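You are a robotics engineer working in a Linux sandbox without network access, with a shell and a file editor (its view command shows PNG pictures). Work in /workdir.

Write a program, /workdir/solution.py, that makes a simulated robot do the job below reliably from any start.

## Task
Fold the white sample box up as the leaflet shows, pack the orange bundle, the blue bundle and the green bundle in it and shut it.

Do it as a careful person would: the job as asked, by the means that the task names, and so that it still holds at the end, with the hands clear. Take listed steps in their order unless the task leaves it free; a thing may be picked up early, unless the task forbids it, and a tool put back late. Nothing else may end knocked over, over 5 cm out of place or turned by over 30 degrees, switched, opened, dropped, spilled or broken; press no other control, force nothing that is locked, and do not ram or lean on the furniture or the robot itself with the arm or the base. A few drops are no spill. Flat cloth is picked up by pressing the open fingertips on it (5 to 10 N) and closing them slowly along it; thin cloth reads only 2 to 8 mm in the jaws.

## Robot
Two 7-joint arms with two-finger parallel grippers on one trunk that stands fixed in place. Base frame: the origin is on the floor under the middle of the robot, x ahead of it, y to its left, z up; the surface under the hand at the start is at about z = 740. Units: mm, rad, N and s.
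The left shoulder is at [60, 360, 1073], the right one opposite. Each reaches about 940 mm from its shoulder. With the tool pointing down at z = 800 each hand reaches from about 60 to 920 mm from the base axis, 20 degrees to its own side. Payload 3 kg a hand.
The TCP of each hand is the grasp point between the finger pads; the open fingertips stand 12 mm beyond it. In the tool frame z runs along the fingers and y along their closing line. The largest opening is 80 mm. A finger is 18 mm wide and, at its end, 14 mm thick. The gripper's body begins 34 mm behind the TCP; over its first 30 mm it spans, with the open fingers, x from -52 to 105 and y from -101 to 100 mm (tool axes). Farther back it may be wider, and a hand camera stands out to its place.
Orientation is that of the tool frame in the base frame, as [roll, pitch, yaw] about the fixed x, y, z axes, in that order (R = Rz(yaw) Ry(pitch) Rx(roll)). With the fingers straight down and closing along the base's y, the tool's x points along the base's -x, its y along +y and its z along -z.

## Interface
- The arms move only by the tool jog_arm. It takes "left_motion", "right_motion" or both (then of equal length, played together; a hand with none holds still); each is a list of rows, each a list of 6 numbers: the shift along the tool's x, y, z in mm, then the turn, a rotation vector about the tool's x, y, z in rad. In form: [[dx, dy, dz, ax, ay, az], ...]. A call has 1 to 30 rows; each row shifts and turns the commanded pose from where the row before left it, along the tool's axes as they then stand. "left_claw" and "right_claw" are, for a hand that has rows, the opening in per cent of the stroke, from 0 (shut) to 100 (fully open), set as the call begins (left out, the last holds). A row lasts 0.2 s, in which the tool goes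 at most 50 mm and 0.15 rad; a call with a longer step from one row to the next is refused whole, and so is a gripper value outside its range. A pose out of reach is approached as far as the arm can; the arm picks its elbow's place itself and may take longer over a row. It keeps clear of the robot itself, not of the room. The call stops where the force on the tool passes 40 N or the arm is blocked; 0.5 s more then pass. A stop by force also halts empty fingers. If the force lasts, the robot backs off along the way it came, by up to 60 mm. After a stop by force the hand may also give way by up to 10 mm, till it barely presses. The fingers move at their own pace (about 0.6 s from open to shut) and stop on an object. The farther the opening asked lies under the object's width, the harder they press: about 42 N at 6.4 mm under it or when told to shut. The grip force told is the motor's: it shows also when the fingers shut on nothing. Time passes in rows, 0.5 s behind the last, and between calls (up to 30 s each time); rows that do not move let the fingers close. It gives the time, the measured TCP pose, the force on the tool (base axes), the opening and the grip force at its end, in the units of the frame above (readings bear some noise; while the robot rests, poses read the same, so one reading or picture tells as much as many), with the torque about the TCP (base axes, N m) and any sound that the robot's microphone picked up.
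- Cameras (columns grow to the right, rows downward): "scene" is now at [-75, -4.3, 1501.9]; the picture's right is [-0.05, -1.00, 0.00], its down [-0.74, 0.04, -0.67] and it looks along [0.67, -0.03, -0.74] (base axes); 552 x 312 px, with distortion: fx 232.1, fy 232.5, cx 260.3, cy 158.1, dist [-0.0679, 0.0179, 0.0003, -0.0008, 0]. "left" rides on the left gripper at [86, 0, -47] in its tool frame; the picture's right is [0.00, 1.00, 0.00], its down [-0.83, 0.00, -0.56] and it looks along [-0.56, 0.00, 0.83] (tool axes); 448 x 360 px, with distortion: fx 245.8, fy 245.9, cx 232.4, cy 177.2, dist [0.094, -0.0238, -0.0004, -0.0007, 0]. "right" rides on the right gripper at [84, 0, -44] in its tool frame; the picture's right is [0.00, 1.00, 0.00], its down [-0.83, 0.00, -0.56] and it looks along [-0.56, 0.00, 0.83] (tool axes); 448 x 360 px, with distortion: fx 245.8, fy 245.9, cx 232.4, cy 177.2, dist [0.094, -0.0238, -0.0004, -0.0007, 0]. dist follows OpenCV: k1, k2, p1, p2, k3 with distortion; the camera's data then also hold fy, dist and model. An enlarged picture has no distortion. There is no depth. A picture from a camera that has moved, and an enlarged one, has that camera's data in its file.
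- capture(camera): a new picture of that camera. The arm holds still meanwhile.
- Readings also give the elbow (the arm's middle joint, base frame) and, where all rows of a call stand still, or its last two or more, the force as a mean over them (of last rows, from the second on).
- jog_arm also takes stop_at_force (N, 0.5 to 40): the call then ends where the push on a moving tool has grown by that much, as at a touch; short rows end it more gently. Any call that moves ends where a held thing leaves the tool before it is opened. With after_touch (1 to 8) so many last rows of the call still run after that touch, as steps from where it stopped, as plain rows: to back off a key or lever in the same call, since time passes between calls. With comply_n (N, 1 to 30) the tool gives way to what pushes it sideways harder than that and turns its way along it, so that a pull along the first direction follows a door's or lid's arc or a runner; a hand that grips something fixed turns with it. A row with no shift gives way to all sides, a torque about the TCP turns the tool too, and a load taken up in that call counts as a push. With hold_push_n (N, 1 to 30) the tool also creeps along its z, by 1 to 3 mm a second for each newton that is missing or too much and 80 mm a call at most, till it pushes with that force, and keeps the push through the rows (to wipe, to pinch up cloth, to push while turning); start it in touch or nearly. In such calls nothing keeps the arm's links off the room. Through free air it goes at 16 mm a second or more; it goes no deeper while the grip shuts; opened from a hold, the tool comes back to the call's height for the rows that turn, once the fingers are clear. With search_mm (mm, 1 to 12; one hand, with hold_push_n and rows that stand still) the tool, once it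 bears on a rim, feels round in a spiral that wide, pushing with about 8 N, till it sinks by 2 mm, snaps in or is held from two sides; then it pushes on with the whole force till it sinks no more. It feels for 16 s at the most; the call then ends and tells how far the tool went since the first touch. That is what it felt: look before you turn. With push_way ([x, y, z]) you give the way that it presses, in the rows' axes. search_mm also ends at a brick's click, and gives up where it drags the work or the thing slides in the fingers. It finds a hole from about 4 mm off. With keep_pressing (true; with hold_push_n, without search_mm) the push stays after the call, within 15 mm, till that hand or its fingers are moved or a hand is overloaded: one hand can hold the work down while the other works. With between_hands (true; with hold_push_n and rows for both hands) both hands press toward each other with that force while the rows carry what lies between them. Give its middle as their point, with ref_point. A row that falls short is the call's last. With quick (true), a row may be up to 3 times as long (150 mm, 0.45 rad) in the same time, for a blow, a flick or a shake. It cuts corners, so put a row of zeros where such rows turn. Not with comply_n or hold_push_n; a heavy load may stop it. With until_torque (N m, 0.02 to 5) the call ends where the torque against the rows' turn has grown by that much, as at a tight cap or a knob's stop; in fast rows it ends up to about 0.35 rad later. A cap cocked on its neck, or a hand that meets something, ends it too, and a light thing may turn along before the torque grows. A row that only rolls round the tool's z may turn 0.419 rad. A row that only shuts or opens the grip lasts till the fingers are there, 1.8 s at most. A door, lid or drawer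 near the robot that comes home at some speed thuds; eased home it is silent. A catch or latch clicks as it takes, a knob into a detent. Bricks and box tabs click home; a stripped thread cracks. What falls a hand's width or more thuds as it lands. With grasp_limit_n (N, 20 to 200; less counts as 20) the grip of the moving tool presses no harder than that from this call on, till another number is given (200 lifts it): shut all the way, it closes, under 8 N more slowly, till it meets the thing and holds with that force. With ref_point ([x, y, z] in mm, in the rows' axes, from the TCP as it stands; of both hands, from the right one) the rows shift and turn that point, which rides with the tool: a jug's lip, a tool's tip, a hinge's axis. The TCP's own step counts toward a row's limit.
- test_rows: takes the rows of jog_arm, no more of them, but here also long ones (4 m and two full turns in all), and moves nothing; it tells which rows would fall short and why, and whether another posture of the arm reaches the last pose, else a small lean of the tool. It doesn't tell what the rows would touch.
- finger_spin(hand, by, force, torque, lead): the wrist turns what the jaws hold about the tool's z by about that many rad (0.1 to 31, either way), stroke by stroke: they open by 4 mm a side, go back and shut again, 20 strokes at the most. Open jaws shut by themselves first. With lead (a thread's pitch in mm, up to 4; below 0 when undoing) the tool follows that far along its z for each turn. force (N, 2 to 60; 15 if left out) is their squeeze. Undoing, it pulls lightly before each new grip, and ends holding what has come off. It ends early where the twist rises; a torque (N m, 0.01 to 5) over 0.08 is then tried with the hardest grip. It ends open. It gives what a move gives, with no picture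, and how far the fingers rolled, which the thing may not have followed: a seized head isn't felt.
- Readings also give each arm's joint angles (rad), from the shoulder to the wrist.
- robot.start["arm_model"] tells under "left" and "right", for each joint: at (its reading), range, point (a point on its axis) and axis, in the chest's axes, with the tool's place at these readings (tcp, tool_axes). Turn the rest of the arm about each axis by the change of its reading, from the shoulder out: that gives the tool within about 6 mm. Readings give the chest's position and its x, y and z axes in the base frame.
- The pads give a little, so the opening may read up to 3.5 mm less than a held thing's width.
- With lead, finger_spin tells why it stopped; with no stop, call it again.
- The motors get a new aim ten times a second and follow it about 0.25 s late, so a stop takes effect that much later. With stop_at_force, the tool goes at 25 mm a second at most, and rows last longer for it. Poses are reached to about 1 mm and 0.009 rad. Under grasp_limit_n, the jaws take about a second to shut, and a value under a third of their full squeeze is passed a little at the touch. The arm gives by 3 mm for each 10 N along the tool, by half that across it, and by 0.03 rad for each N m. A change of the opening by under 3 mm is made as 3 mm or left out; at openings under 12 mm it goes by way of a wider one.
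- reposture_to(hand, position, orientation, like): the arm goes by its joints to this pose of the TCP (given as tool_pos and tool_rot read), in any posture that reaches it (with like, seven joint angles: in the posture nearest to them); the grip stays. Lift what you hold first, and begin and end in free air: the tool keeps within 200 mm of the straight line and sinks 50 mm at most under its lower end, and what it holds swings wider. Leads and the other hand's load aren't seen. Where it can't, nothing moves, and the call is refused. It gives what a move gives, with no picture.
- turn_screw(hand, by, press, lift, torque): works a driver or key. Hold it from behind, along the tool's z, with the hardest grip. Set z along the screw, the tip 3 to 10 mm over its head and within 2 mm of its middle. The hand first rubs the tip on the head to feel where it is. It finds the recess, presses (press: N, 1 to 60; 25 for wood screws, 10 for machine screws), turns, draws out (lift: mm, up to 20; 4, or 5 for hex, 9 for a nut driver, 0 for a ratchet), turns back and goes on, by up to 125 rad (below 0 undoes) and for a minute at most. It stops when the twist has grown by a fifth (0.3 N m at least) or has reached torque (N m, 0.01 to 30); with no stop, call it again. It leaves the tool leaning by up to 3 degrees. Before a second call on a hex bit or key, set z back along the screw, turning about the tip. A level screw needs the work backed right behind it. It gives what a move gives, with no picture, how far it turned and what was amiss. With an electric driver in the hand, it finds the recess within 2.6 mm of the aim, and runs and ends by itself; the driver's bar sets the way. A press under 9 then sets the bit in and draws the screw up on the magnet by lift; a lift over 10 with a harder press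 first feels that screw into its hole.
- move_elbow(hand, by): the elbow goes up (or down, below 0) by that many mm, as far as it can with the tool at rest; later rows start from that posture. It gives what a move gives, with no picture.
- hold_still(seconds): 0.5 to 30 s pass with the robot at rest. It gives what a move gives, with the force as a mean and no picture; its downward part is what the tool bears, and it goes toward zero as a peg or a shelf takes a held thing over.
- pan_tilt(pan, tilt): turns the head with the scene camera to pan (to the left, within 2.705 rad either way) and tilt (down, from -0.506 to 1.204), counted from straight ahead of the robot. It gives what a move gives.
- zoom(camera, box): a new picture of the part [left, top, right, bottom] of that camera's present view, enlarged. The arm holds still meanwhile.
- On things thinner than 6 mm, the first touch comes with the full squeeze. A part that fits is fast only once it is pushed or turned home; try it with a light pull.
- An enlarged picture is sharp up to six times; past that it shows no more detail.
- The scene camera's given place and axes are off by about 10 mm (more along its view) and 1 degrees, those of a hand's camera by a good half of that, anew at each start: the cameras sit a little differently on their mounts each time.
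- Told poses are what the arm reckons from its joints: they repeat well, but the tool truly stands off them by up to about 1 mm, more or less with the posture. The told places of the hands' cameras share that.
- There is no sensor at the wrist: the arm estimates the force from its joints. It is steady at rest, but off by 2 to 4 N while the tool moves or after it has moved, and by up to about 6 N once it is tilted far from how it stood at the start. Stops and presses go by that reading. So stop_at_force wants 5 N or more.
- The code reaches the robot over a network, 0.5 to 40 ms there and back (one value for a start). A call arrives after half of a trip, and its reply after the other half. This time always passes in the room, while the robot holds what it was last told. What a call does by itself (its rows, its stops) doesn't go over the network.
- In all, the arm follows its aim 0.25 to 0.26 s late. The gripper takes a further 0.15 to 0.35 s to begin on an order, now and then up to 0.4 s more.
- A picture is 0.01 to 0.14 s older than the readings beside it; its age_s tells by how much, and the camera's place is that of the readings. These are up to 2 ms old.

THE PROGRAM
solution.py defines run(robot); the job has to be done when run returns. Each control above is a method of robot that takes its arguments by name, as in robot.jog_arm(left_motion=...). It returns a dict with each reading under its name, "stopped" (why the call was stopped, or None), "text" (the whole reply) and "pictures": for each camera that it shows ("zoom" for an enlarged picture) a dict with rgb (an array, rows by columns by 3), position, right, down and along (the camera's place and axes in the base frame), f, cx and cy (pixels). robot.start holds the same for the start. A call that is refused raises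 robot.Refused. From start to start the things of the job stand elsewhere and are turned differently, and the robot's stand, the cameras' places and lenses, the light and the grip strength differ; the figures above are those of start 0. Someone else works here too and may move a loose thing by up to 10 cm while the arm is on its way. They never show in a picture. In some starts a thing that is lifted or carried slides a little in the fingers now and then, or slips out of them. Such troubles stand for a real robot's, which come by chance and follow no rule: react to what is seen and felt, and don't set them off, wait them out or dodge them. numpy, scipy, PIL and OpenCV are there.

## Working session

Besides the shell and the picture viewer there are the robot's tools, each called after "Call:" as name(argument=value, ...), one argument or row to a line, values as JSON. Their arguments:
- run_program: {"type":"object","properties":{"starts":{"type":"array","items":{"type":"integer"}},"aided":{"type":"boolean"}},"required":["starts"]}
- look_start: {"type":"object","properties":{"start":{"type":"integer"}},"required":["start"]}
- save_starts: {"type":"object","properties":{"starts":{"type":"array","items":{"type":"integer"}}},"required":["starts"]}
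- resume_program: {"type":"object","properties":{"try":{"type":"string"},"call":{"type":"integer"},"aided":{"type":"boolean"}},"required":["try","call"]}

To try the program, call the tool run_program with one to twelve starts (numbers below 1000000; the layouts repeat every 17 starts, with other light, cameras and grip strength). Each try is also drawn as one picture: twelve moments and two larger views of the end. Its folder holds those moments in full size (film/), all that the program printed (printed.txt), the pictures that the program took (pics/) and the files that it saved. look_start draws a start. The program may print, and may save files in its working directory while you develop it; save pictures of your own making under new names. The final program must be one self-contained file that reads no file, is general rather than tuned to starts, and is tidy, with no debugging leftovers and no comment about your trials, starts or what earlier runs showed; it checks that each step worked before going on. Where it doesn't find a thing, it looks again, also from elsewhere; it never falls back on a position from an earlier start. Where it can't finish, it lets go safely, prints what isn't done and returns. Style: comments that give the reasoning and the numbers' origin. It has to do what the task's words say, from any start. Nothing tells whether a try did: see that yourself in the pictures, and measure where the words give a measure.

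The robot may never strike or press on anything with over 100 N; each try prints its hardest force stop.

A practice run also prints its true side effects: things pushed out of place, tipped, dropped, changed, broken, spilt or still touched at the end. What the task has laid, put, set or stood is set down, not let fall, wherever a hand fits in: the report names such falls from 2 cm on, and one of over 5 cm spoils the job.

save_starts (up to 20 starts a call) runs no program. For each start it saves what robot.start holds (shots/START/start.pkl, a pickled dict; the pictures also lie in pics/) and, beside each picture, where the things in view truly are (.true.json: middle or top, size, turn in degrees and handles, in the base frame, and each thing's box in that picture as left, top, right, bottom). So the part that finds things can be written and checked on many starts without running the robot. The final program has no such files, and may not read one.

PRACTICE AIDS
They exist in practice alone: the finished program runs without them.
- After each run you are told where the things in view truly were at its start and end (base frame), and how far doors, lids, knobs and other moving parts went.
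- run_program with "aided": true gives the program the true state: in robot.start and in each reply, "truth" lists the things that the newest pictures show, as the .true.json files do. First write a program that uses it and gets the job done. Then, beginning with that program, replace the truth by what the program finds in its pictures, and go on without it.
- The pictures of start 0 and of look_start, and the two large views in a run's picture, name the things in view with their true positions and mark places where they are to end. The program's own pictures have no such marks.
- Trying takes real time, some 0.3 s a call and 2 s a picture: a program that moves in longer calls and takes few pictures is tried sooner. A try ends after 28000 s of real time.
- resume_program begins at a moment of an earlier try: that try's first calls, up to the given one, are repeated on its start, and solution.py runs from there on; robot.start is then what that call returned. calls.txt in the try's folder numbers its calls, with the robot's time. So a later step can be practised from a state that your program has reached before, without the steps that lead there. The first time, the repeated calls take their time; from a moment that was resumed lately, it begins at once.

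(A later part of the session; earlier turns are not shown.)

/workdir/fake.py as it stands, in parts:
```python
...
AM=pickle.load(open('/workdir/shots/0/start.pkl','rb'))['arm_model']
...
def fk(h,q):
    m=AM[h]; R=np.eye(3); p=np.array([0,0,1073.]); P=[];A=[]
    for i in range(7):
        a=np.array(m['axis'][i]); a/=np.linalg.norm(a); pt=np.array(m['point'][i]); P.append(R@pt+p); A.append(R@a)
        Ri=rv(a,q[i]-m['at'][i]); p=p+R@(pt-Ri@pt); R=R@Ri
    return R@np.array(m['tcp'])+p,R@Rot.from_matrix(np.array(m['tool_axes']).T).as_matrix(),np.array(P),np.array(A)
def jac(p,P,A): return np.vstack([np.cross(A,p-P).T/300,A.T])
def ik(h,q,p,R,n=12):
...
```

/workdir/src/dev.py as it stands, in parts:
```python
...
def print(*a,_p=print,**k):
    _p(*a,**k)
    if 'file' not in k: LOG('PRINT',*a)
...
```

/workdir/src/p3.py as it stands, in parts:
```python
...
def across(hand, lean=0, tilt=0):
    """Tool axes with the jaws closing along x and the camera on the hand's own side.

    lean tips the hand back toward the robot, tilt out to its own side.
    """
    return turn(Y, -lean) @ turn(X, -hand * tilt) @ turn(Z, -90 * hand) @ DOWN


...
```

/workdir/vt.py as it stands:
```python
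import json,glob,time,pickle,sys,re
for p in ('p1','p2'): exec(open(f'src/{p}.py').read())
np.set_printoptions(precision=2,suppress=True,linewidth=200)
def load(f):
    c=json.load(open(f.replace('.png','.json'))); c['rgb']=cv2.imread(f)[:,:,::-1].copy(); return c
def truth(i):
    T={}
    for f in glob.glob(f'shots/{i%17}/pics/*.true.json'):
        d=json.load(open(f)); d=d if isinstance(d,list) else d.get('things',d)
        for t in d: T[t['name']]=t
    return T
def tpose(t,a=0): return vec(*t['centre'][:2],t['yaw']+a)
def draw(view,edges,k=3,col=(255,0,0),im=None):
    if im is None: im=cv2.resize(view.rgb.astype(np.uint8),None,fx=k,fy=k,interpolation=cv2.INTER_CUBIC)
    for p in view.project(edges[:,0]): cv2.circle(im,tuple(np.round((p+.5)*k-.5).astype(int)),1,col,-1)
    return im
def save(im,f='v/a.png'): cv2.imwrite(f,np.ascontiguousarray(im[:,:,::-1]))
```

```bash
cd /workdir && cat src/p4.py | head -420
```

```text
# ---------------------------------------------------------------- the job

COLOURS = ("orange", "blue", "green")
# The middle of a wing's straight edge.
WING_U = 187
# A crease keeps 0.59 of the angle that it was held at for 8 s, and stays wherever it is
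# left up to 8 degrees short of that.
HOLD_SECONDS = 8


class Eyes:
    """Knows where the box, the mat and the bundles are."""

    def __init__(self, robot):
        self.arms = Arms(robot)
        self.fix = dict.fromkeys(("scene", "left", "right"), np.zeros(6))
        self.scene = self.box = self.mat = self.mat_half = self.white = None
        self.folds, self.bundles, self.packed = {}, {}, []

    def picture(self, camera):
        return View(self.arms.call("capture", camera=camera)["pictures"][camera], self.fix[camera])

    def zoom(self, pose, u0, u1, half_width, heights=(0,)):
        """An enlarged scene picture of a block that is given in the frame of pose."""
        pixels = self.scene.project(place(pose, list(itertools.product((u0, u1), (-half_width, half_width), heights))))
        size = vec(*self.scene.white.shape[::-1])
        middle = (pixels.min(0) + pixels.max(0)) / 2
        half = np.clip(np.ptp(pixels, axis=0) / 2, size / 12, size / 2)
        middle = np.clip(middle, half, size - half)
        reply = self.arms.call("zoom", camera="scene", box=np.r_[middle - half, middle + half].round().astype(int).tolist())
        return View(reply["pictures"]["zoom"], self.fix["scene"])

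    def zoom_on_box(self):
        u, _, v, _ = zip(*footprint(self.folds))
        return self.zoom(self.box, min(u) - 20, END_U + 20, 200, (0, 60))

    def hand_picture(self, hand, over, axes):
        self.arms.fly({hand: [(over, axes)]}, {hand: 80}, still=2)
        return self.picture(NAME[hand])

    def wide_views(self):
        """Ever other looks at the whole mat: from the head, then from each hand."""
        self.arms.home()
        yield self.zoom(self.mat, -150, MAT_DEPTH + 20, self.mat_half + 70)
        for hand in NAME:
            view = self.hand_picture(hand, place(self.mat, (120, hand * 150, 330)), DOWN)
            self.arms.home()
            yield view

    def survey(self):
        """Find the flat blank, set the cameras right on it, then find the mat and the bundles."""
        for pan in (None, None, 0.0, 0.35, -0.35):
            self.arms.home()
            if pan is not None:
                self.arms.call("pan_tilt", pan=pan, tilt=0.83)
            self.scene = self.picture("scene")
            self.box, share = find_box(self.scene, {}, vec(620, 0), 400, np.arange(0.0, 360, 3))
            if share > 0.35 and self.calibrated() and self.found_mat():
                return self.look_at_bundles()
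        raise Trouble("the flat box is not to be seen on its mat")

    def calibrated(self):
        shots = []
        middle = place(self.box, MIDDLE)
        for hand in NAME:
            # Two places far apart for each of two turns of the hand: the shifts show how
            # the camera is turned, the turns show how it is shifted.
            for ahead, aside, height, axes in ((140, 130, 250, across(hand)), (-170, 130, 230, across(hand)),
                                               (-130, 190, 300, DOWN), (-130, -130, 230, DOWN)):
                over = middle + vec(ahead, hand * aside, height)
                over[:2] = min(over[0], 730), hand * max(hand * over[1], -120)
                shots.append((NAME[hand], self.hand_picture(hand, over, axes)))
            self.arms.home()
        shots.append(("scene", self.zoom_on_box()))
        pose, fix, share = calibrate(shots, self.box)
        if share > 0.6:
            self.box, self.fix = pose, fix
            self.scene.correct(fix["scene"])
        return share > 0.6

    def found_mat(self):
        view = self.zoom((*place(self.box, MIDDLE)[:2], 0), -330, 400, 480)
        card = place(self.box, [[(u, v, 2 * HALF) for u in range(-100, 201, 20) for v in range(-100, 101, 20)]])
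        self.white = np.median(view.sample(view.rgb, view.project(card))[0], 0)
        self.mat, self.mat_half = find_mat(view, self.white, place(self.box, MIDDLE)) or (None, None)
        return self.mat is not None

    def look_at_box(self, *choices):
        """With the hands away, find the box again and measure the folds in choices (see
        fit_folds).  Tells whether they were seen clearly."""
        views = self.wide_views()
        for _ in range(4):
            view = self.zoom_on_box()
            self.box, share = fit_pose(view, box_edges(self.folds, view.eye_in(self.box)), self.box)
            if share < 0.6:
                self.box, share = max((self.box, share), self.search_box(view), key=lambda found: found[1])
            if share > 0.4:
                break
            with contextlib.suppress(StopIteration):
                self.box, _ = find_box(next(views), self.folds, place(self.mat, (150, 0, 0)), 300, np.arange(0.0, 360, 3))
        else:
            raise Trouble("the box is not to be seen")
        if not choices:
            return True
        folds, clearness = fit_folds(view, self.box, self.folds, *choices)
        if clearness > 0.3:
            self.folds = folds
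            self.box, _ = fit_pose(view, box_edges(folds, view.eye_in(self.box)), self.box, (2, 2))
        return clearness > 0.3

    def search_box(self, view):
        return find_box(view, self.folds, self.box, 120, self.box[2] + np.arange(-30, 31, 3))

    def confirm_box(self):
        """With the hands over it and hiding much of it, make sure nobody has moved the box."""
        view = self.zoom_on_box()
        _, share = fit_pose(view, box_edges(self.folds, view.eye_in(self.box)), self.box, (2, 2))
        pose, better = self.search_box(view)
        if better > share + 0.1 and np.abs(pose - self.box).max() > 3:
            self.box = pose
            raise Trouble("the box has been moved")

    def bundle_near(self, colour, pose, height=0, reach=20, swing=8):
        """A close look at a bundle that should be at pose; None if it isn't."""
        view = self.zoom(pose, -125 - reach, 125 + reach, 30 + reach, (height + BUNDLE[2],))
        found, share = find_bundle(view, colour, self.white, pose, reach, pose[2] + np.arange(-swing, swing + 1, 2), height)
        return found if share > 0.5 else None

    def look_at_bundles(self):
        """Find the bundles that are still to be packed."""
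        missing = [colour for colour in COLOURS if colour not in self.packed]
        for view in self.wide_views():
            for colour in list(missing):
                pose, share = find_bundle(view, colour, self.white, place(self.mat, (200, 0, 0)), 420, np.arange(0.0, 360, 4))
                if share > 0.45:
                    close = self.bundle_near(colour, pose)
                    self.bundles[colour] = pose if close is None else close
                    missing.remove(colour)
            if not missing:
                return
        raise Trouble(f"the {missing[0]} bundle is not to be seen")


class Job(Eyes):
    def at(self, u, v, z, axes, point=TIP * Z, box=None):
        """The pose that puts a point of the tool at a place; place and axes in the box frame."""
        box = self.box if box is None else box
        axes = turn(Z, box[2]) @ axes
        return place(box, (u, v, z)) - axes @ point, axes

    def go(self, hand, *poses, jaws=None, **options):
        return self.arms.move({hand: list(poses)}, None if jaws is None else {hand: jaws}, **options)

    def attempt(self, action, done, what):
        """Do a step until a look shows that it has worked, three times at the most."""
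        for _ in range(3):
            try:
                action()
            except Trouble as trouble:
                print(f"While trying to {what}: {trouble}")
                self.arms.let_go()
            self.arms.home()
            if done():
                return
        raise Trouble(f"could not {what}")

    @property
    def facing(self):
        """+1 while the lid lies away from the robot, -1 while it lies toward it."""
        return 1 if cos(self.box[2]) > 0 else -1

    @property
    def near_hand(self):
        return 1 if place(self.box, MIDDLE)[1] > 0 else -1

    def hold_down(self, hand, u, v, axes, force, z=2 * HALF):
        """Pin the card with the fingertips, for as long as this hand is left alone."""
        self.go(hand, *(self.at(u, v, z + above, axes) for above in (15, 5, 1, -3)))
        # Begun in the air, the press would overshoot; 3 mm too deep is some 10 N.
        self.go(hand, self.arms.aim[hand], still=3, hold_push_n=force, keep_pressing=True,
                push_way=(-Z @ self.arms.aim[hand][1]).tolist())
        if abs(self.arms.lag(hand)[2] - 3) > 4:
            raise Trouble("the holding fingers did not come down on the card")

    # ------------------------------------------------------------ making room

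    def clear(self, claims):
        """Move every bundle that lies in the way of the claims to a free place on the mat."""
        for _ in range(6):
            self.look_at_bundles()
            in_the_way = [colour for colour, pose in self.bundles.items() if gap(place(pose, BUNDLE_POINTS), claims) < 2]
            if not in_the_way:
                return
            try:
                self.put_aside(in_the_way[0], claims)
            except Trouble as trouble:
                print(f"While making room: {trouble}")
                self.arms.let_go()
        raise Trouble("could not get the bundles out of the way")

    def put_aside(self, colour, claims):
        pose = self.bundles[colour]
        hand = 1 if pose[1] > place(self.box, MIDDLE)[1] else -1
        others = [other for name, other in self.bundles.items() if name != colour]
        yaw = pose[2] + wrap(self.mat[2] - pose[2], 180)
        spots = place(self.mat, [(a, b, 0) for a in np.arange(90, MAT_DEPTH - 115, 8)
                                 for b in np.arange(10 - self.mat_half, self.mat_half - 9, 6)])
        body = spots[:, None] + BUNDLE_POINTS @ turn(Z, yaw).T
        fingers = spots[:, None] + np.array([(u, v, 0) for u in (-12, 12) for v in (-42, 42)]) @ turn(Z, yaw).T
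        free = reaches(hand, spots) & (gap(body, claims + [(self.box, footprint(self.folds))]) > 6)
        free &= gap(body, [(other, [BUNDLE_PATCH, GRIP_PATCH]) for other in others]) > 3
        free &= gap(fingers, [(other, [BUNDLE_PATCH]) for other in others]) > 3
        if not free.any():
            raise Trouble(f"there is no free place for the {colour} bundle")
        spot = min(spots[free], key=lambda spot: np.linalg.norm(spot[:2] - pose[:2]))
        self.pick(hand, colour)
        axes = turn(Z, yaw - pose[2]) @ self.arms.aim[hand][1]
        # A short way needs no more height than it takes to pass over another bundle.
        height = 24 if np.linalg.norm(spot[:2] - pose[:2]) < 200 else CARRY
        grasp = (spot + (GRIP_Z + TIP) * Z, axes)
        self.go(hand, shifted(self.arms.aim[hand], height * Z), shifted(grasp, height * Z), shifted(grasp, 8 * Z), carrying=True)
        self.set_down(hand, grasp)

    def pick(self, hand, colour, height=0):
        """Shut the jaws on the middle of a bundle."""
        pose = self.bundles[colour]
        axes = turn(Z, wrap(pose[2] + 45 * hand, 180) - 45 * hand) @ DOWN
        grasp = (place(pose, (0, 0, height + GRIP_Z + TIP)), axes)
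        # Opened no wider than needed, as neighbours may lie within 17 mm.
        self.arms.fly({hand: [shifted(grasp, 90 * Z), shifted(grasp, 24 * Z)]}, {hand: BUNDLE[1] + 7})
        if self.go(hand, grasp, stop_at_force=9):
            raise Trouble(f"the fingers met something on the way down to the {colour} bundle")
        if abs(self.arms.grip(hand, 0, grasp_limit_n=25) - BUNDLE[1]) > 4:
            raise Trouble(f"the {colour} bundle is not between the jaws")

    def set_down(self, hand, grasp):
        self.go(hand, grasp, stop_at_force=9, carrying=True)
        self.arms.grip(hand, BUNDLE[1] + 9, grasp_limit_n=200)
        self.arms.back_off(hand, 100 * Z)

    # ------------------------------------------------------------ sliding the box

    def working_pose(self, patches):
        """Where to put the box: square to the table, with the front flaps over its edge so
        that a finger gets under them, and with the bundles off the patches if that can be."""
        # At x = 526 the arms reach the tuck.  The front crease has to stay on the table.
        ahead = np.clip(526 - self.mat[0], 82 - MAT_MARGIN, 125 - MAT_MARGIN)
        points = np.array([place(pose, BUNDLE_POINTS) for pose in self.bundles.values()])
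        options = []
        for aside in np.arange(200 - self.mat_half, self.mat_half - 199, 5):
            goal = vec(*place(self.mat, (ahead, aside, 0))[:2], self.mat[2])
            claims = [(pose, footprint(self.folds)) for pose in slide_path(self.box, goal)] + [(goal, patches)]
            gaps = gap(points, claims)
            merit = np.minimum(gaps, 15).sum() - 100 * np.sum(gaps < 2) - 0.02 * abs(goal[1])
            options.append((merit, goal, claims))
        return max(options, key=lambda option: option[0])[1:]

    def slide(self, side, goal):
        """Pinch a raised side, which also stands it upright, and take the box to goal."""
        angle = wrap(goal[2] - self.box[2])
        # For a long turn the near hand has to reach both sides, and its wrist turns further
        # one way than the other.
        hand = side if abs(angle) < 45 else self.near_hand
        axes = DOWN if hand * angle > -60 else turn(Z, 180) @ DOWN
        top = side * (FLOOR_V + WALL * cos(self.folds["side", side]) / 2)
        self.arms.fly({hand: [self.at(0, top, 110, axes), self.at(0, top, 70, axes)]}, {hand: 36})
        self.confirm_box()
        self.go(hand, self.at(0, top, 25, axes), self.at(0, side * FLOOR_V, 25, axes))
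        self.arms.grip(hand, PINCH)
        self.go(hand, *(self.at(0, side * FLOOR_V, 25, axes, box=pose) for pose in slide_path(self.box, goal)), step=15)
        self.box, self.folds["side", side] = goal, 90
        self.arms.grip(hand, 24)
        self.arms.back_off(hand, 85 * Z)

    def arrange(self, side, patches):
        self.look_at_bundles()
        goal, claims = self.working_pose(patches)
        self.clear(claims)
        self.attempt(lambda: self.slide(side, goal),
                     lambda: self.look_at_box() and np.abs(wrap(self.box - goal) / [8, 8, 4]).max() < 1,
                     "slide the box into place")

    # ------------------------------------------------------------ folding

    def lift_flap(self, side, u, crease, edge, holder, top):
        """Fold a side or a wing over to the angle top, from where it lies flat on the table.

        Nothing gets under the flap, so the back of the shut fingers leans on its cut edge
        and takes it up by friction, then pushes it on by its face.
        """
        hand, flip = side * self.facing, turn(Z, 90 - 90 * self.facing)
        holder_axes, length = flip @ across(-hand), edge - crease

        def finger(out, z):
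            return self.at(u, side * (crease + out), z, flip @ DOWN, vec(0, -hand * FINGER, TIP))

        def on_face(angle, radius=length - 12):
            return finger(*(radius * heading(angle) + HALF * heading(angle - 90) + (0, HALF)))

        self.arms.fly({-hand: [self.at(*holder, z, holder_axes) for z in (90, 25)],
                       hand: [finger(length + 6, z) for z in (90, 25)]}, {-hand: 70, hand: 0})
        self.hold_down(-hand, *holder, holder_axes, 30)
        self.confirm_box()
        if self.go(hand, finger(length + 6, 1.5), stop_at_force=9):
            raise Trouble("the fingers met something beside the flap")
        # 5 mm too far gives about 8 N on the edge, three times what the crease asks.
        self.go(hand, finger(length + 6, -0.3), finger(length - 5, -0.3), step=4)
        self.go(hand, *(finger((length - 5) * cos(angle), (length - 3) * sin(angle))
                        for angle in (2, 5, 9, 14, 20, 27, 34, 41, 48, 56)))
        arc = [on_face(angle) for angle in np.linspace(90, top, 7)]
        self.go(hand, *arc, step=10)
        self.arms.wait(HOLD_SECONDS)
        self.go(hand, *arc[::-1], finger(22, length - 8), finger(22, 90), step=12)
        self.arms.back_off(-hand, 85 * Z)

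    def fold_side(self, side):
        name, ears = ("side", side), [("ear", side, end) for end in (1, -1)]

        def action():
            self.clear([(self.box, [finger_patch(side, 0, SIDE_V)])])
            self.look_at_box()
            self.lift_flap(side, 0, FLOOR_V, SIDE_V, (0, -side * 80), 159)

        def done():
            # On the way over, the ears meet the card and stay bent outward.
            self.folds.update({name: 90, **dict.fromkeys(ears, -30)})
            if self.look_at_box(([name], np.arange(86, 97, 2)), (ears, np.arange(-46, -13, 4))):
                return True
            self.folds.update(dict.fromkeys(ears, 0))
            self.look_at_box(([name], np.arange(0, 90, 2)))
            return False

        self.attempt(action, done, "fold a side up")

    def fold_sides(self):
        points = np.concatenate([place(pose, BUNDLE_POINTS) for pose in self.bundles.values()])
        first = max(NAME, key=lambda side: gap(points, [(self.box, [finger_patch(side, 0, SIDE_V)])]))
        self.fold_side(first)
        self.arrange(first, [finger_patch(-first, 0, SIDE_V)])
        self.fold_side(-first)

    def turn_ears(self, side, ends):
        """Fold ears in with the jaws as a loose fork.

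        The fork twists an ear about its crease; a plain push would tip the side over instead.
        """
        up, inside = vec(0, side * cos(89), sin(89)), vec(0, -side * sin(89), cos(89))

        def fork(end, angle, above=0):
            way = end * cos(angle) * X + sin(angle) * inside
            point = vec(end * EAR_U, side * FLOOR_V, HALF) + (28 + above) * up + 44 * way
            return self.at(*point, np.column_stack([-way, np.cross(up, way), -up]))

        holder = (178, -side * 60)
        self.arms.fly({-side: [self.at(*holder, 90, across(-side))], side: [self.at(0, side * 150, 110, across(side))]},
                      {-side: 56, side: 40})
        self.hold_down(-side, *holder, across(-side), 20)
        self.confirm_box()
        for end in ends:
            # The wrist turns no further out than this; the open fork still takes the ear in.
            start = max(self.folds["ear", side, end], -25)
            self.go(side, fork(end, start, 55), fork(end, start), jaws=40)
            self.arms.grip(side, 6)
            self.go(side, *(fork(end, angle) for angle in (*np.arange(start + 7.5, 152, 7.5), 152)))
            self.arms.wait(5)
            self.go(side, *(fork(end, angle) for angle in np.linspace(152, 85, 10)[1:]))
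            self.arms.grip(side, 24)
            self.go(side, fork(end, 85, 55))
            self.folds["ear", side, end] = 85
        self.arms.back_off(-side, 90 * Z)

    def fold_ears(self):
        def ends_out(side):
            return [end for end in (-1, 1) if self.folds["ear", side, end] < 76]

        def done(side):
            ears = [("ear", side, end) for end in (-1, 1)]
            self.look_at_box(([("side", side)], np.arange(78, 95, 2)), (ears, np.arange(77, 94, 4)))
            seen = [self.look_at_box(([ear], np.arange(-50, 120, 2))) for ear in ears]
            return all(seen) and not ends_out(side)

        for side in NAME:
            self.attempt(lambda: self.turn_ears(side, ends_out(side)), lambda: done(side), "fold the ears in")
        # The sides have sagged outward by now, which lifts the ears into the inner wall's way.
        self.attempt(lambda: self.slide(1, self.box), self.look_at_box, "stand a side upright")
        self.arrange(-1, [finger_patch(side, WING_U, WING_V) for side in NAME])

    def roll_front(self):
        """Raise the front wall, roll the inner wall over the ears and press its tabs home."""
        hand, opening = self.near_hand, 40

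        def back(u, z, up=0):
            return self.at(u, 70 * hand, z, across(hand, 45), on_finger(hand, opening / 2 + FINGER, up))

        def under(angle, bend):
            """The far finger's back under the flap's end, with its upper creases bent by bend."""
            way = heading(180 - angle - bend)
            end = (vec(-FLOOR_U, HALF) + 52.9 * heading(180 - angle) + 7 * heading(180 - angle - bend / 2)
                   + 53.4 * way + HALF * heading(270 - angle - bend))
            return back(*end, 12) if angle + bend < 45 else back(*(end - 12 * way))

        def pad(u, z, lean, opening, up=0):
            """The near finger's pad on the outside of the front wall."""
            return self.at(u, 70 * hand, z + up, across(hand, lean), on_finger(hand, -opening / 2, up))

        def rolled(z, lean, opening):
            return pad(-63.2, z, lean, opening, 15.5)

        # First break the lowest crease alone: it bears the most while the flap is long.
        before = shifted(under(-4, 0), -45 * turn(Z, self.box[2])[:, 0])
        self.arms.fly({-hand: [self.at(66, -25 * hand, z, across(-hand)) for z in (90, 25)],
                       hand: [shifted(before, 110 * Z), shifted(before, 60 * Z)]}, {-hand: 80, hand: opening})
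        self.hold_down(-hand, 66, -25 * hand, across(-hand), 25)
        self.confirm_box()
        self.go(hand, before)
        self.go(hand, *(under(*state) for state in ((-4, 0), (3, 3), (10, 7), (20, 9), (32, 9), (45, 9), (60, 9), (75, 9))), step=8)
        self.go(hand, under(60, 6), under(45, 3), under(28, 0), step=12)
        # The holder makes way; the far finger then curls the flap over and down inside while
```

```bash
cd /workdir && cat src/p4.py | tail -n +421; cat off.py fake.py
```

```text
        # the near one comes to rest against the wall.
        self.arms.back_off(-hand, 25 * Z)
        self.hold_down(-hand, 115, -25 * hand, across(-hand), 25)
        self.go(hand, *(back(u, z) for u, z in ((-138, 64), (-108, 89), (-70, 97), (-52, 96), (-39, 91), (-25, 78))), step=8)
        for z, lean in ((38, 35), (32, 30), (26, 30), (20, 30)):
            self.go(hand, pad(-65, z, lean, opening), step=8)
        self.go(hand, pad(-63.4, 18, 15, 34), jaws=34, step=3, swing=3.5)
        self.go(hand, pad(-63.4, 17, 0, 30), jaws=30, step=3, swing=3.5)
        self.go(hand, rolled(18, -12, 30), step=3, swing=3.5)
        self.go(hand, rolled(17, -12, 24), jaws=0, step=3, still=3)
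        # Rolling the pinch one way lifts the tabs over the floor, the other way drags them
        # down into their slots.
        self.arms.heard = ""
        for lean in (-8, -4, 0, -8, -16, -24):
            self.go(hand, rolled(16, lean, float(self.arms.reading(hand, "opening"))), step=1, swing=2, still=1)
        self.arms.grip(hand, 36)
        self.arms.aim[hand] = self.arms.pose(hand)
        self.go(hand, rolled(20, 0, 30), rolled(100, 0, 30))
        self.arms.back_off(-hand, 90 * Z)

    def fold_front(self):
        def done():
            self.folds.update({"front wall": 90, "wall top": 85, "inner wall": 95})
            self.folds.update({("ear", side, -1): 90 for side in NAME})
            self.look_at_box()
            return self.arms.heard.count("click") >= 2

        self.attempt(self.roll_front, done, "lock the front wall")

    def fold_wing(self, side):
        name = ("wing", side)

        def action():
            self.clear([(self.box, [finger_patch(side, WING_U, WING_V)])])
            self.look_at_box()
            self.lift_flap(side, WING_U, LID_V, WING_V, (170, -side * 70), 165)

        def done():
            # A wing has to lean in a little to pass inside the side when the lid comes down.
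            self.folds[name] = 95
            return self.look_at_box(([name], np.arange(0, 112, 1.5))) and self.folds[name] > 91

        self.attempt(action, done, "fold a wing of the lid")

    def lift_tuck(self):
        """Fold the tuck like a wing, but only so far that it springs back to about 47 degrees:
        that spring against the inner wall is all that keeps the lid shut."""
        hand, length = self.near_hand, END_U - TUCK_U

        def finger(out, z):
            # Tilted outward the hand reaches further; its lower corner is then the tip.
            return self.at(TUCK_U + out, 60 * hand, z, across(hand, 0, 15), on_finger(hand, -FINGER) + 6 * X)

        def on_face(angle):
            return finger(*(35 * heading(angle) + HALF * heading(angle - 90) + (0, HALF)))

        holder = (157, -35 * hand)
        self.arms.fly({-hand: [self.at(*holder, z, across(-hand)) for z in (100, 25)],
                       hand: [finger(length + 6, z) for z in (80, 25)]}, {-hand: 80, hand: 0})
        self.hold_down(-hand, *holder, across(-hand), 30)
        self.confirm_box()
        if self.go(hand, finger(length + 6, 1.5), stop_at_force=9):
            raise Trouble("the fingers met something behind the tuck")
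        # This crease is twice as long as a side's and needs 13 N on the edge.
        self.go(hand, finger(length + 6, -0.3), finger(length - 8.5, -0.3), step=3, still=2)
        self.go(hand, *(finger(length * cos(angle) - 8.5 * (1 - angle / 80), (length - 3) * sin(angle))
                        for angle in (2, 5, 9, 14, 20, 27, 34, 41, 48, 56)), step=3)
        self.go(hand, finger(14, 35), on_face(85), on_face(96), step=10)
        self.arms.wait(1)
        self.go(hand, on_face(80), finger(45, 25), finger(45, 80), step=10)
        self.arms.back_off(-hand, 85 * Z)

    def fold_lid_flaps(self):
        for side in NAME:
            self.fold_wing(side)

        def action():
            self.clear([(self.box, [(TUCK_U, END_U + 40, -100, 100)])])
            self.look_at_box()
            self.lift_tuck()

        def done():
            self.folds["tuck"] = 47
            return self.look_at_box((["tuck"], np.arange(0, 80, 2))) and self.folds["tuck"] > 30

        self.attempt(action, done, "fold the tuck")

    # ------------------------------------------------------------ packing

    def pack_one(self, colour, level):
        self.look_at_bundles()
        self.look_at_box()
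        pose = self.bundles[colour]
        hand = 1 if pose[1] > self.box[1] else -1
        self.pick(hand, colour)
        over = self.at(STACK_U, 0, CARRY + GRIP_Z, across(hand))
        yaw = pose[2] + Rotation.from_matrix(over[1] @ self.arms.aim[hand][1].T).as_euler("xyz", degrees=True)[2]
        self.go(hand, shifted(self.arms.aim[hand], CARRY * Z), over, step=40, carrying=True)
        # The bundle may have been shifted before the jaws shut, or have slid in them since.
        held = self.bundle_near(colour, vec(*over[0][:2], yaw), CARRY, 100, 4)
        if held is None:
            raise Trouble(f"the {colour} bundle is not to be seen in the hand")
        off = (vec(*held[:2], 0) - over[0]) @ turn(Z, self.box[2])[:, 1]
        # The hand's body, 46 mm above the tips, has to stay clear of the front wall.
        grasp = self.at(STACK_U, -off, max(level + GRIP_Z, 12), across(hand))
        self.go(hand, self.at(STACK_U, -off, CARRY + GRIP_Z, across(hand)), carrying=True)
        self.set_down(hand, grasp)
        self.bundles[colour] = vec(*place(self.box, (STACK_U, 0, 0))[:2], yaw)

    def pack(self):
        for index, colour in enumerate(COLOURS):
            level = 2 * HALF + index * BUNDLE[2]

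            def done():
                self.look_at_box()
                pose = self.bundle_near(colour, self.bundles[colour], level)
                if pose is None:
                    return False
                u, v, _ = (vec(*pose[:2], 0) - vec(*self.box[:2], 0)) @ turn(Z, self.box[2])
                return abs(u - STACK_U) < 10 and abs(v) < 4 and abs(wrap(pose[2] - self.box[2] + 90, 180)) < 4

            self.attempt(lambda: self.pack_one(colour, level), done, f"pack the {colour} bundle")
            self.packed.append(colour)
            del self.bundles[colour]

    # ------------------------------------------------------------ shutting

    def close_lid(self):
        hand = self.near_hand
        other = -hand

        def on_tuck(wall, lid, tuck, radius, out=0):
            angle = wall + lid + tuck
            return (vec(FLOOR_U, HALF) + WALL * heading(wall) + (TUCK_U - LID_U) * heading(wall + lid)
                    + radius * heading(angle) + out * heading(angle - 90))

        def pinch(wall, lid, tuck, radius=17):
            u, z = on_tuck(wall, lid, tuck, radius)
            return self.at(u, hand * 88, z, across(hand, wall + lid + tuck - 90))

        def straddle(lid, aside=20, back=0, opening=62):
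            behind = vec(64, 41)
            way = heading(lid + 90)
            start = vec(FLOOR_U, HALF + WALL) + HALF * heading(lid) - behind
            span = start + (np.sqrt((start @ way) ** 2 - start @ start + opening ** 2) - start @ way) * way
            u, z = behind + span / 2 + back * heading(78)
            return self.at(u, other * aside, z, across(other, -np.degrees(np.arctan2(span[1], -span[0])), 15))

        def finger(u, z):
            return self.at(u, hand * 25, z, across(hand, 10, 15))

        def push(lid, tuck, out=0):
            u, z = on_tuck(90, lid, tuck, 29, HALF + out)
            return self.at(u, hand * 25, z, across(hand, 10, 15), on_finger(hand, 12.5, 1))

        leaning = turn(Y, -25) @ DOWN
        self.arms.fly({other: [self.at(-59, other * 88, z, leaning) for z in (120, 80)],
                       hand: [pinch(0, 0, 90, radius) for radius in (90, 60)]}, {other: 32, hand: 80})
        self.hold_down(other, -59, other * 88, leaning, 20, 58.5)
        self.confirm_box()
        self.go(hand, pinch(0, 0, 90))
        self.arms.grip(hand, 0)
        self.go(hand, *(pinch(*state) for state in (
            (3, 3, 85), (7, 7, 78), (12, 10, 72), (18, 12, 66), (26, 12, 60), (34, 12, 55), (42, 12, 50), (50, 12, 48),
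            (58, 12, 46), (66, 12, 45), (74, 12, 44), (81, 13, 43), (87, 15, 42), (87, 22, 40))), step=12)
        self.arms.back_off(other, 30 * Z)
        self.arms.fly({other: [self.at(-80, other * 200, 130, leaning), self.at(40, other * 270, 200, across(other))]}, {other: 62})
        self.go(hand, *(pinch(87, lid, 35) for lid in (30, 38, 46, 55)), step=8)
        self.arms.fly({other: [straddle(55, 200, 60), straddle(55, back=50), straddle(55, back=15)]})
        self.go(other, straddle(55), step=5)
        self.arms.grip(hand, 36)
        self.arms.back_off(hand, -70 * self.arms.aim[hand][1][:, 2])
        self.arms.fly({hand: [self.at(-130, hand * 60, 160, across(hand, 40)), push(55, 30, 25), push(55, 30, 8)]}, {hand: 0})
        for tuck in (45, 60, 75, 90, 103):
            self.go(hand, push(55, tuck - 7), push(55, tuck), step=5)
        for lid, tuck in ((60, 104), (64, 104), (67, 103), (70, 100)):
            self.arms.move({hand: [push(lid, tuck)], other: [straddle(lid)]}, step=5)
        self.go(other, straddle(76), step=3, swing=3)
        self.go(hand, finger(-85, 80), finger(-85, 115), step=10)
        self.go(other, straddle(84), step=3, swing=3)
        self.arms.wait(3)
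        self.arms.fly({other: [straddle(84, back=60), self.at(40, other * 270, 200, across(other))]})
        self.go(hand, finger(-30, 105), finger(-30, 85), step=15)
        self.go(hand, finger(-30, 72), finger(-30, 62), step=3)
        self.arms.wait(HOLD_SECONDS)
        self.go(hand, finger(-30, 70), step=5)
        self.arms.back_off(hand, 60 * Z)

    def shut(self):
        self.attempt(self.close_lid, lambda: True, "shut the lid")


# Fingertips this high above a bundle's underside pass over the flat card beside it.
GRIP_Z = 5
# A carried bundle's underside: 15 mm above the walls.
CARRY = 72
# The stack's place: the middle between the inner wall with the tuck and the back ears.
STACK_U = 3
# An opening that holds the card with half of the full squeeze.
PINCH = 1.5


def run(robot):
    job = Job(robot)
    steps = [("find the box and the bundles", job.survey), ("fold the sides up", job.fold_sides),
             ("fold the ears in", job.fold_ears), ("fold and lock the front wall", job.fold_front),
             ("fold the lid's wings and tuck", job.fold_lid_flaps), ("pack the bundles", job.pack),
             ("shut the lid", job.shut)]
    for index, (_, step) in enumerate(steps):
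        try:
            step()
        except Trouble as trouble:
            job.arms.let_go()
            with contextlib.suppress(Trouble):
                job.arms.home()
            print(f"Stopped: {trouble}. Not done: {'; '.join(what for what, _ in steps[index:])}.")
            return
    print("The box is folded, packed and shut.")
"""offline kinematic run of the whole job with vision replaced by truth"""
import sys
exec(open('vt.py').read())
for p in('p3','p4'): exec(open(f'src/{p}.py').read())
import fake,traceback
class F(fake.Fake):
    def reposture_to(s,hand,position,orientation,like):
        R=Rotation.from_euler('xyz',orientation).as_matrix(); s.q[hand],e=fake.ik(hand,np.array(like),np.array(position),R,40); s.cmd[hand]=(np.array(position),R); return s.reply()
    def jog_arm(s,**k):
        for h in('left','right'):
            for r in k.get(h+'_motion',[]): assert np.linalg.norm(r[:3])<=50 and np.linalg.norm(r[3:])<=.15,r
        r=super().jog_arm(**k)
        for h in('left','right'):
            if k.get('grasp_limit_n')==25 and h+'_motion' in k: r[h+'_opening']=44
        r['heard']='click, click'; return r
class O(Job):
    def picture(s,c): return None
    def zoom_on_box(s): return None
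    def look_at_box(s,*c): return True
    def confirm_box(s): pass
    def look_at_bundles(s): s.arms.home()
    def bundle_near(s,c,p,*a): return p
    def hold_down(s,hand,u,v,axes,force,z=3): s.go(hand,*(s.at(u,v,z+a,axes) for a in(15,0)))
    def put_aside(s,c,claims):
        s.moved=None; Job.put_aside(s,c,claims); print('   aside',c,s.bundles[c],'->',s.moved); s.bundles[c]=s.moved
    def set_down(s,hand,g): s.moved=vec(*g[0][:2],0); Job.set_down(s,hand,g)
def sim(i,box=None,verbose=True):
    st=pickle.load(open(f'shots/{i}/start.pkl','rb')); T=truth(i); f=F(st); j=O(f)
    j.box=tpose(T['white sample box'],90) if box is None else box; j.bundles={c:tpose(T[c+' bundle']) for c in COLOURS}
    m={0:(473,-22),1:(424,-72),2:(424,-72),3:(473,-72),4:(424,-22),5:(473,-122),6:(424,-22),7:(424,-72),8:(424,-22),9:(473,28),10:(473,78),11:(424,-72),12:(473,78),13:(473,78),14:(424,-72),15:(424,-72),16:(473,28)}[i]
    j.mat=vec(*m,0); j.mat_half=314
    global calibrate; calibrate=lambda shots,p:(p,j.fix,1); j.scene=type('S',(),{'correct':lambda s,f:0})()
    j.arms.home(); f.reset(); out={}
    for n in('calibrated','fold_sides','fold_ears','fold_front','fold_lid_flaps','pack','shut'):
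        getattr(j,n)(); out[n]=(f.clr,max(f.short.values()),f.lim,f.low,f.q4); r=f.report()
        if verbose: print(i,'%-14s'%n,r[:-9],j.box.round())
    return out,j,f
if __name__=='__main__':
    for i in map(int,sys.argv[1:]): sim(i)
"""offline kinematic stand-in: reach, joint limits, arm-arm clearance"""
import numpy as np, pickle
from scipy.spatial.transform import Rotation as Rot
AM=pickle.load(open('/workdir/shots/0/start.pkl','rb'))['arm_model']
def rv(a,t):
    K=np.array([[0,-a[2],a[1]],[a[2],0,-a[0]],[-a[1],a[0],0]]); return np.eye(3)+np.sin(t)*K+(1-np.cos(t))*K@K
def fk(h,q):
    m=AM[h]; R=np.eye(3); p=np.array([0,0,1073.]); P=[];A=[]
    for i in range(7):
        a=np.array(m['axis'][i]); a/=np.linalg.norm(a); pt=np.array(m['point'][i]); P.append(R@pt+p); A.append(R@a)
        Ri=rv(a,q[i]-m['at'][i]); p=p+R@(pt-Ri@pt); R=R@Ri
    return R@np.array(m['tcp'])+p,R@Rot.from_matrix(np.array(m['tool_axes']).T).as_matrix(),np.array(P),np.array(A)
def jac(p,P,A): return np.vstack([np.cross(A,p-P).T/300,A.T])
def ik(h,q,p,R,n=12):
    lim=np.array(AM[h]['range']); q=q.copy()
    for _ in range(n):
        p0,R0,P,A=fk(h,q); e=np.r_[(p-p0)/300,Rot.from_matrix(R@R0.T).as_rotvec()]
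        if np.abs(e).max()<3e-4: break
        J=jac(p0,P,A); W=np.ones(7)
        for k in range(2):
            Jw=J*W; dq=W*(Jw.T@np.linalg.solve(Jw@Jw.T+1e-3*np.eye(6),e))
            bad=((q+dq<lim[:,0])|(q+dq>lim[:,1]))
            if not bad.any(): break
            W[bad]=0
        q=np.clip(q+np.clip(dq,-.3,.3),lim[:,0],lim[:,1])
    p0,R0,_,_=fk(h,q); return q,np.linalg.norm(p-p0)+300*Rot.from_matrix(R@R0.T).magnitude()
def spheres(h,q,op=80):
    p,R,P,A=fk(h,q); w=P[5]; b=A[5]*(-1 if h=='left' else 1); f=-A[4] if (P[3]-w)@A[4]<0 else A[4]
    C=[];N=[]
    def cap(name,a,c,r,r2=None):
        n=max(1,int(np.linalg.norm(c-a)/(r*.6)))
        for t in np.linspace(0,1,n+1): C.append(np.r_[a+(c-a)*t,r+((r2 or r)-r)*t]); N.append(name)
    T=lambda *v:p+R@np.array(v,float)
    cap('bulge',w,w+82*b,50,44); cap('bulge',w+85*b,w+70*b+150*f,38); cap('fore',w+190*f+15*b,w+380*f,58)
    cap('l6',w,T(0,0,-207),48); cap('l6',T(0,0,-140),T(0,0,-248),46)
    cap('nub',T(0,-80,-125),T(0,80,-125),28)
    for z in(-52,-72,-92): cap('body',T(0,-83,z),T(0,83,z),21)
    cap('black',T(-40,-6,-57),T(-40,-6,-74),14); cap('black',T(-40,6,-57),T(-40,6,-74),14)
    cap('cam',T(94,0,-60),T(94,0,-62),19); cap('bar',T(30,0,-95),T(85,0,-68),7)
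    for s in(-1,1): cap('finger',T(0,s*(op/2+6.5),4),T(0,s*(op/2+6.5),-4),8); cap('finger',T(0,s*(op/2+9),-10),T(0,s*(op/2+16),-28),9)
    return np.array(C),N
class Fake:
    class Refused(Exception): pass
    def __init__(s,start,box=None):
        s.q={h:np.array(start[h+'_joint angles'],float) for h in('left','right')}; s.op={'left':80,'right':80}; s.t=0
        s.cmd={h:fk(h,s.q[h])[:2] for h in s.q}; s.box=box; s.reset(); s.start=s.reply(); s.obst=None
    def reset(s): s.clr=(1e9,''); s.short={'left':0,'right':0}; s.low=(1e9,''); s.q4=9; s.lim=(9,''); s.xmax=0; s.bx=(1e9,'')
    def report(s):
        r='arms %3.0f %s | short %.0f %.0f | low %.0f %s | q4min %.2f | lim %.2f %s | xmax %.0f | box %.0f %s'%(*s.clr,s.short['left'],s.short['right'],*s.low,s.q4,*s.lim,s.xmax,*(s.bx if s.bx[0]<1e8 else (0,'-'))); s.reset(); return r
    def reply(s):
        r={'stopped':None,'text':'','time_s':s.t,'pictures':{}}
        for h in s.q:
            p,R,P,A=fk(h,s.q[h]); r.update({h+'_tool_pos':p,h+'_tool_rot':Rot.from_matrix(R).as_euler('xyz'),h+'_wrist_force':np.zeros(3),h+'_opening':s.op[h],h+'_joint angles':s.q[h],h+'_elbow':P[3],h+'_finger_force':0})
        if s.box is not None: r['truth']=[{'name':'white sample box','centre':[s.box[0],s.box[1],741.5],'yaw':s.box[2]-90,'tilt':0}]
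        return r
    def check(s):
        (a,na),(b,nb)=[spheres(h,s.q[h],s.op[h]) for h in('left','right')]
        d=np.linalg.norm(a[:,None,:3]-b[None,:,:3],axis=2)-a[:,None,3]-b[None,:,3]; i,j=np.unravel_index(d.argmin(),d.shape)
        s.clr=min(s.clr,(d[i,j],na[i]+'/'+nb[j]))
        for c,n,h in((a,na,'left'),(b,nb,'right')):
            z=c[:,2]-c[:,3]-740+1e3*(np.array(n)=='finger'); s.low=min(s.low,(z.min(),h[0]+n[z.argmin()])); s.q4=min(s.q4,s.q[h][3])
            lim=np.array(AM[h]['range']); m=np.minimum(s.q[h]-lim[:,0],lim[:,1]-s.q[h]); s.lim=min(s.lim,(m.min(),h[0]+str(m.argmin()+1))); s.xmax=max(s.xmax,(c[:,0]+c[:,3]).max())
            if s.obst is not None:
                pts,names=s.obst; d=np.linalg.norm(c[:,None,:3]-pts[None],axis=2)-c[:,3:]+1e3*(np.array(n)=='finger')[:,None]; i,j=np.unravel_index(d.argmin(),d.shape); s.bx=min(s.bx,(d[i,j],h[0]+n[i]+'/'+names[j]))
    def jog_arm(s,left_motion=None,right_motion=None,left_claw=None,right_claw=None,**kw):
        M={h:m for h,m in(('left',left_motion),('right',right_motion)) if m}
        for h,c in(('left',left_claw),('right',right_claw)):
            if c is not None: s.op[h]=c*.8
        n=len(next(iter(M.values())))
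        for i in range(n):
            for h in M:
                p,R=s.cmd[h]; r=np.array(M[h][i]); s.cmd[h]=(p+R@r[:3],R@Rot.from_rotvec(r[3:]).as_matrix())
                s.q[h],e=ik(h,s.q[h],*s.cmd[h]); s.short[h]=max(s.short[h],e)
            s.check()
        s.t+=.2*n+.5; return s.reply()
    def move_elbow(s,hand,by):
        z=fk(hand,s.q[hand])[2][3][2]+by; sg=1 if hand=='left' else -1
        for _ in range(200):
            p,R,P,A=fk(hand,s.q[hand])
            if (P[3][2]-z)*np.sign(by)>=0: break
            n=np.linalg.svd(jac(p,P,A))[2][-1]; n*=np.sign(n[2])*(-np.sign(by))
            s.q[hand],_=ik(hand,s.q[hand]+.02*n,*s.cmd[hand])
        s.t+=2; return s.reply()
    def hold_still(s,seconds): s.t+=seconds; return s.reply()
    def zoom(s,**k): return s.reply()
    def capture(s,**k): return s.reply()
```

```bash
cd /workdir && cat > sw.py <<'E'
import off,fake,numpy as np
from off import *
q=np.array(HOME_JOINTS); p=HOME*[1,-1,1]; R=across(-1)
q,e=fake.ik('right',q,p,R,40)
fam=[q]
prev=None
for k in range(150):
    pp,RR,P,A=fake.fk('right',q); n=np.linalg.svd(fake.jac(pp,P,A))[2][-1]
    if prev is None: n*=np.sign(n[0])
    elif n@prev<0: n=-n
    prev=n
    q,e=fake.ik('right',q+.03*n,p,R,20); fam.append(q)
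    if k%6==0: print(k,np.round(q,2).tolist(),fake.fk('right',q)[2][3].round(),round(e,2))
E
python3 sw.py; sed -n 1,60p st.py
```

```text
0 [-1.87, 0.9, 1.85, 2.43, -0.92, 1.23, -1.03] [  67. -606. 1288.] 0.06
6 [-1.83, 1.01, 1.84, 2.42, -1.0, 1.32, -0.97] [  72. -628. 1259.] 0.07
12 [-1.79, 1.13, 1.84, 2.41, -1.08, 1.42, -0.92] [  78. -647. 1228.] 0.07
18 [-1.75, 1.25, 1.85, 2.4, -1.15, 1.51, -0.88] [  86. -662. 1195.] 0.07
24 [-1.71, 1.37, 1.87, 2.39, -1.22, 1.62, -0.85] [  96. -673. 1160.] 0.08
30 [-1.67, 1.49, 1.89, 2.39, -1.28, 1.72, -0.82] [ 107. -679. 1125.] 0.08
36 [-1.63, 1.61, 1.91, 2.38, -1.34, 1.83, -0.79] [ 120. -681. 1090.] 0.09
42 [-1.58, 1.72, 1.95, 2.37, -1.4, 1.94, -0.78] [ 133. -678. 1056.] 0.1
48 [-1.57, 1.75, 1.96, 2.37, -1.41, 1.96, -0.77] [ 136. -677. 1048.] 0.1
54 [-1.57, 1.75, 1.96, 2.37, -1.41, 1.96, -0.77] [ 136. -677. 1048.] 0.1
60 [-1.57, 1.75, 1.96, 2.37, -1.41, 1.96, -0.77] [ 136. -677. 1048.] 0.1
66 [-1.57, 1.75, 1.96, 2.37, -1.41, 1.96, -0.77] [ 136. -677. 1048.] 0.1
72 [-1.57, 1.75, 1.96, 2.37, -1.41, 1.96, -0.77] [ 136. -677. 1048.] 0.1
78 [-1.57, 1.75, 1.96, 2.37, -1.41, 1.96, -0.77] [ 136. -677. 1048.] 0.1
84 [-1.57, 1.75, 1.96, 2.37, -1.41, 1.96, -0.77] [ 136. -677. 1048.] 0.1
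90 [-1.57, 1.75, 1.96, 2.37, -1.41, 1.96, -0.77] [ 136. -677. 1048.] 0.1
96 [-1.57, 1.75, 1.96, 2.37, -1.41, 1.96, -0.77] [ 136. -677. 1048.] 0.1
102 [-1.57, 1.75, 1.96, 2.37, -1.41, 1.96, -0.77] [ 136. -677. 1048.] 0.1
108 [-1.57, 1.75, 1.96, 2.37, -1.41, 1.96, -0.77] [ 136. -677. 1048.] 0.1
114 [-1.57, 1.75, 1.96, 2.37, -1.41, 1.96, -0.77] [ 136. -677. 1048.] 0.1
120 [-1.57, 1.75, 1.96, 2.37, -1.41, 1.96, -0.77] [ 136. -677. 1048.] 0.1
126 [-1.57, 1.75, 1.96, 2.37, -1.41, 1.96, -0.77] [ 136. -677. 1048.] 0.1
132 [-1.57, 1.75, 1.96, 2.37, -1.41, 1.96, -0.77] [ 136. -677. 1048.] 0.1
138 [-1.57, 1.75, 1.96, 2.37, -1.41, 1.96, -0.77] [ 136. -677. 1048.] 0.1
144 [-1.57, 1.75, 1.96, 2.37, -1.41, 1.96, -0.77] [ 136. -677. 1048.] 0.1
def elbows(j):
    g=j.g
    g.move(left=(V(570,170,900),RU[1]),right=(V(570,-220,900),RU[-1]),step=50,turn=.15)
    for h in('left','right'): g.call('move_elbow',hand=h,by=-80)
def hold(j,s,u,v,n=25,z=3):
    j.mv(s,[j.P(u,v,z+d,RU[s]) for d in(5,1,-3)]); j.press(s,n); j.log('press')
def side(j,s,top=158,hold_s=8):
    g=j.g; P=j.P
    R,pt,push=DOWN,(0,-s*13.5,12),4
    g.move(**{H[-s]:P(0,-s*80,90,RU[-s]),H[s]:P(0,s*186,90,R,pt)},claw={H[-s]:100,H[s]:0},step=50,turn=0.15)
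    g.move(**{H[-s]:P(0,-s*80,20,RU[-s]),H[s]:P(0,s*186,8,R,pt)})
    hold(j,-s,0,-s*80)
    j.mv(s,[P(0,s*186,0,R,pt),P(0,s*(180-push),0,R,pt)],step=4)
    j.mv(s,[P(0,s*(126.3+(53.7-push)*cosd(a)),51*sind(a),R,pt) for a in (2,5,9,14,20,27,34,41,48,56)]); j.log('56')
    def at(b,r=42): return P(0,s*(126.3+r*cosd(b)+1.5*sind(b)),1.5+r*sind(b)-1.5*cosd(b),R,pt)
    arc=[at(b) for b in (90,105,120,131,141,150,top)]
    j.mv(s,arc,step=10); j.log('over')
    j.wait(hold_s); j.log('held')
    j.mv(s,arc[::-1]+[P(0,s*150,45,R,pt),P(0,s*150,90,R,pt)],step=12); j.log('off')
    j.up(-s,85)
def ears(j,s,top=152,hold_s=5,gap=6,E0=-28,S=89):
    g=j.g; P=j.P; ul=-178 if j.rev else 178
    w=V(0,s*cosd(S),sind(S)); n=V(0,-s*sind(S),cosd(S))
    def fork(e,E,r=44,h=28,dz=0):
        d=e*cosd(E)*X+sind(E)*n
        R=np.column_stack([-d,np.cross(w,d),-w])
        return P(*(V(e*58.5,s*126.3,1.5)+(h+dz)*w+r*d),R)
    g.move(**{H[-s]:P(ul,-s*60,90,RU[-s]),H[s]:P(0,s*150,110,RU[s])},claw={H[-s]:70,H[s]:45},step=50,turn=0.15)
    hold(j,-s,ul,-s*60,20)
    for e in (-1,1):
        j.mv(s,[fork(e,E0,dz=55),fork(e,E0)],claw=45,turn=.15); 
        j.mv(s,fork(e,E0),claw=gap/.8,hold=3); j.log('in')
        j.mv(s,[fork(e,E) for E in np.arange(E0+7.5,top,7.5)]+[fork(e,top)],turn=.15); j.log('top')
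        j.wait(hold_s)
        j.mv(s,[fork(e,E) for E in np.linspace(top,85,10)[1:]],turn=.15); j.log('back')
        j.mv(s,[fork(e,85)]*3+[fork(e,85,dz=55)],claw=30); j.log('off')
    nudge(j,s)
    j.up(-s,90)
def dirv(a): return V(-cosd(a),sind(a))
def st(j,t):
    g=j.g; j.log(t); p,Rr=g.meas('right'); LOG('        o',g.last['right_opening'],g.last['right_finger_force'],'tip',j.B.T@(p+Rr[:,2]*12-j.c))
def front(j,v=-70,o=40):
    g=j.g; P=j.P
    R=lambda l:rot(Y,-l)@RU[-1]
    C=lambda u,z,d=0:P(u,v,z,R(45),(0,-o/2-13.5,12-d))
    A=lambda z,l,o=o,u=-63.4:P(u,v,z,R(l),(0,o/2,12))
    root=lambda F,W:V(-61.4,1.5)+52.9*dirv(F)+7*dirv(F+W)
    def edge(F,b):
        return root(F,b/2)+53.4*dirv(F+b)+1.5*dirv(F+b-90)
    def under(F,b,d=12):
        D=F+b
        return C(*edge(F,b),d) if D<45 else C(*(edge(F,b)-d*dirv(D)))
    first=under(-4,0)
    off=lambda p,u,z:(p[0]+j.B@V(u,0,z),p[1])
    g.move(left=P(66,25,90,RU[1]),right=off(first,-45,110),claw={'left':100,'right':o/.8},step=50,turn=.15)
    g.move(left=P(66,25,20,RU[1]),right=off(first,-45,0)); hold(j,1,66,25)
    j.mv(-1,first,step=15); j.log('under')
    for F,b in((3,3),(10,7),(20,9),(32,9),(45,9),(60,9),(75,9)):
        j.mv(-1,under(F,b),step=12); j.log('F%d'%F)
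    j.mv(-1,[under(60,6),under(45,3),under(28,0)],step=12); j.log('F28')
```

```bash
cd /workdir && cat > sw.py <<'E'
import off,fake,numpy as np,sys
from off import *
q=np.array(HOME_JOINTS); p=HOME*[1,-1,1]; R=across(-1)
q,e=fake.ik('right',q,p,R,40)
fam=[q]
prev=None
for k in range(60):
    pp,RR,P,A=fake.fk('right',q); n=np.linalg.svd(fake.jac(pp,P,A))[2][-1]
    if prev is None: n*=-np.sign(n[1])
    elif n@prev<0: n=-n
    prev=n
    q,e=fake.ik('right',q+.03*n,p,R,20); fam.append(q)
    if k%6==0:
        print(k,np.round(q,2).tolist(),fake.fk('right',q)[2][3].round(),round(e,2))
E
python3 sw.py; python3 -c "
import fake
print(fake.AM['right']['range'],fake.AM['left']['range'])"; grep -n "joint" runs/038*/log.txt | head -5; ls runs | tail -12
```

```text
0 [-1.89, 0.86, 1.86, 2.44, -0.89, 1.2, -1.04] [  66. -598. 1297.] 0.06
6 [-1.94, 0.75, 1.88, 2.45, -0.81, 1.13, -1.11] [  63. -573. 1321.] 0.0
12 [-1.99, 0.65, 1.91, 2.46, -0.71, 1.06, -1.17] [  61. -546. 1341.] 0.0
18 [-2.06, 0.56, 1.96, 2.47, -0.62, 1.0, -1.24] [  61. -520. 1358.] 0.0
24 [-2.14, 0.48, 2.03, 2.48, -0.53, 0.96, -1.31] [  62. -495. 1370.] 0.0
30 [-2.23, 0.41, 2.11, 2.49, -0.44, 0.92, -1.37] [  63. -472. 1380.] 0.0
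36 [-2.33, 0.36, 2.21, 2.5, -0.37, 0.9, -1.43] [  64. -452. 1386.] 0.0
42 [-2.44, 0.31, 2.31, 2.5, -0.3, 0.88, -1.48] [  65. -435. 1391.] 0.0
48 [-2.56, 0.28, 2.43, 2.5, -0.24, 0.87, -1.52] [  67. -421. 1394.] 0.0
54 [-2.67, 0.26, 2.54, 2.5, -0.19, 0.86, -1.56] [  68. -408. 1396.] 0.0
[[-2.86234, 2.86234], [-1.72788, 1.72788], [-2.86234, 2.86234], [0.10472, 3.03687], [-2.86234, 2.86234], [-0.57596, 3.12414], [-3.64774, 2.07694]] [[-2.86234, 2.86234], [-1.72788, 1.72788], [-2.86234, 2.86234], [0.10472, 3.03687], [-2.86234, 2.86234], [-0.57596, 3.12414], [-3.64774, 2.07694]]
033_start0
034_start0
035_start0
036_start0
037_start0
038_start0
039_start1
039_start13
039_start17
039_start2
039_start4
040_start17
```

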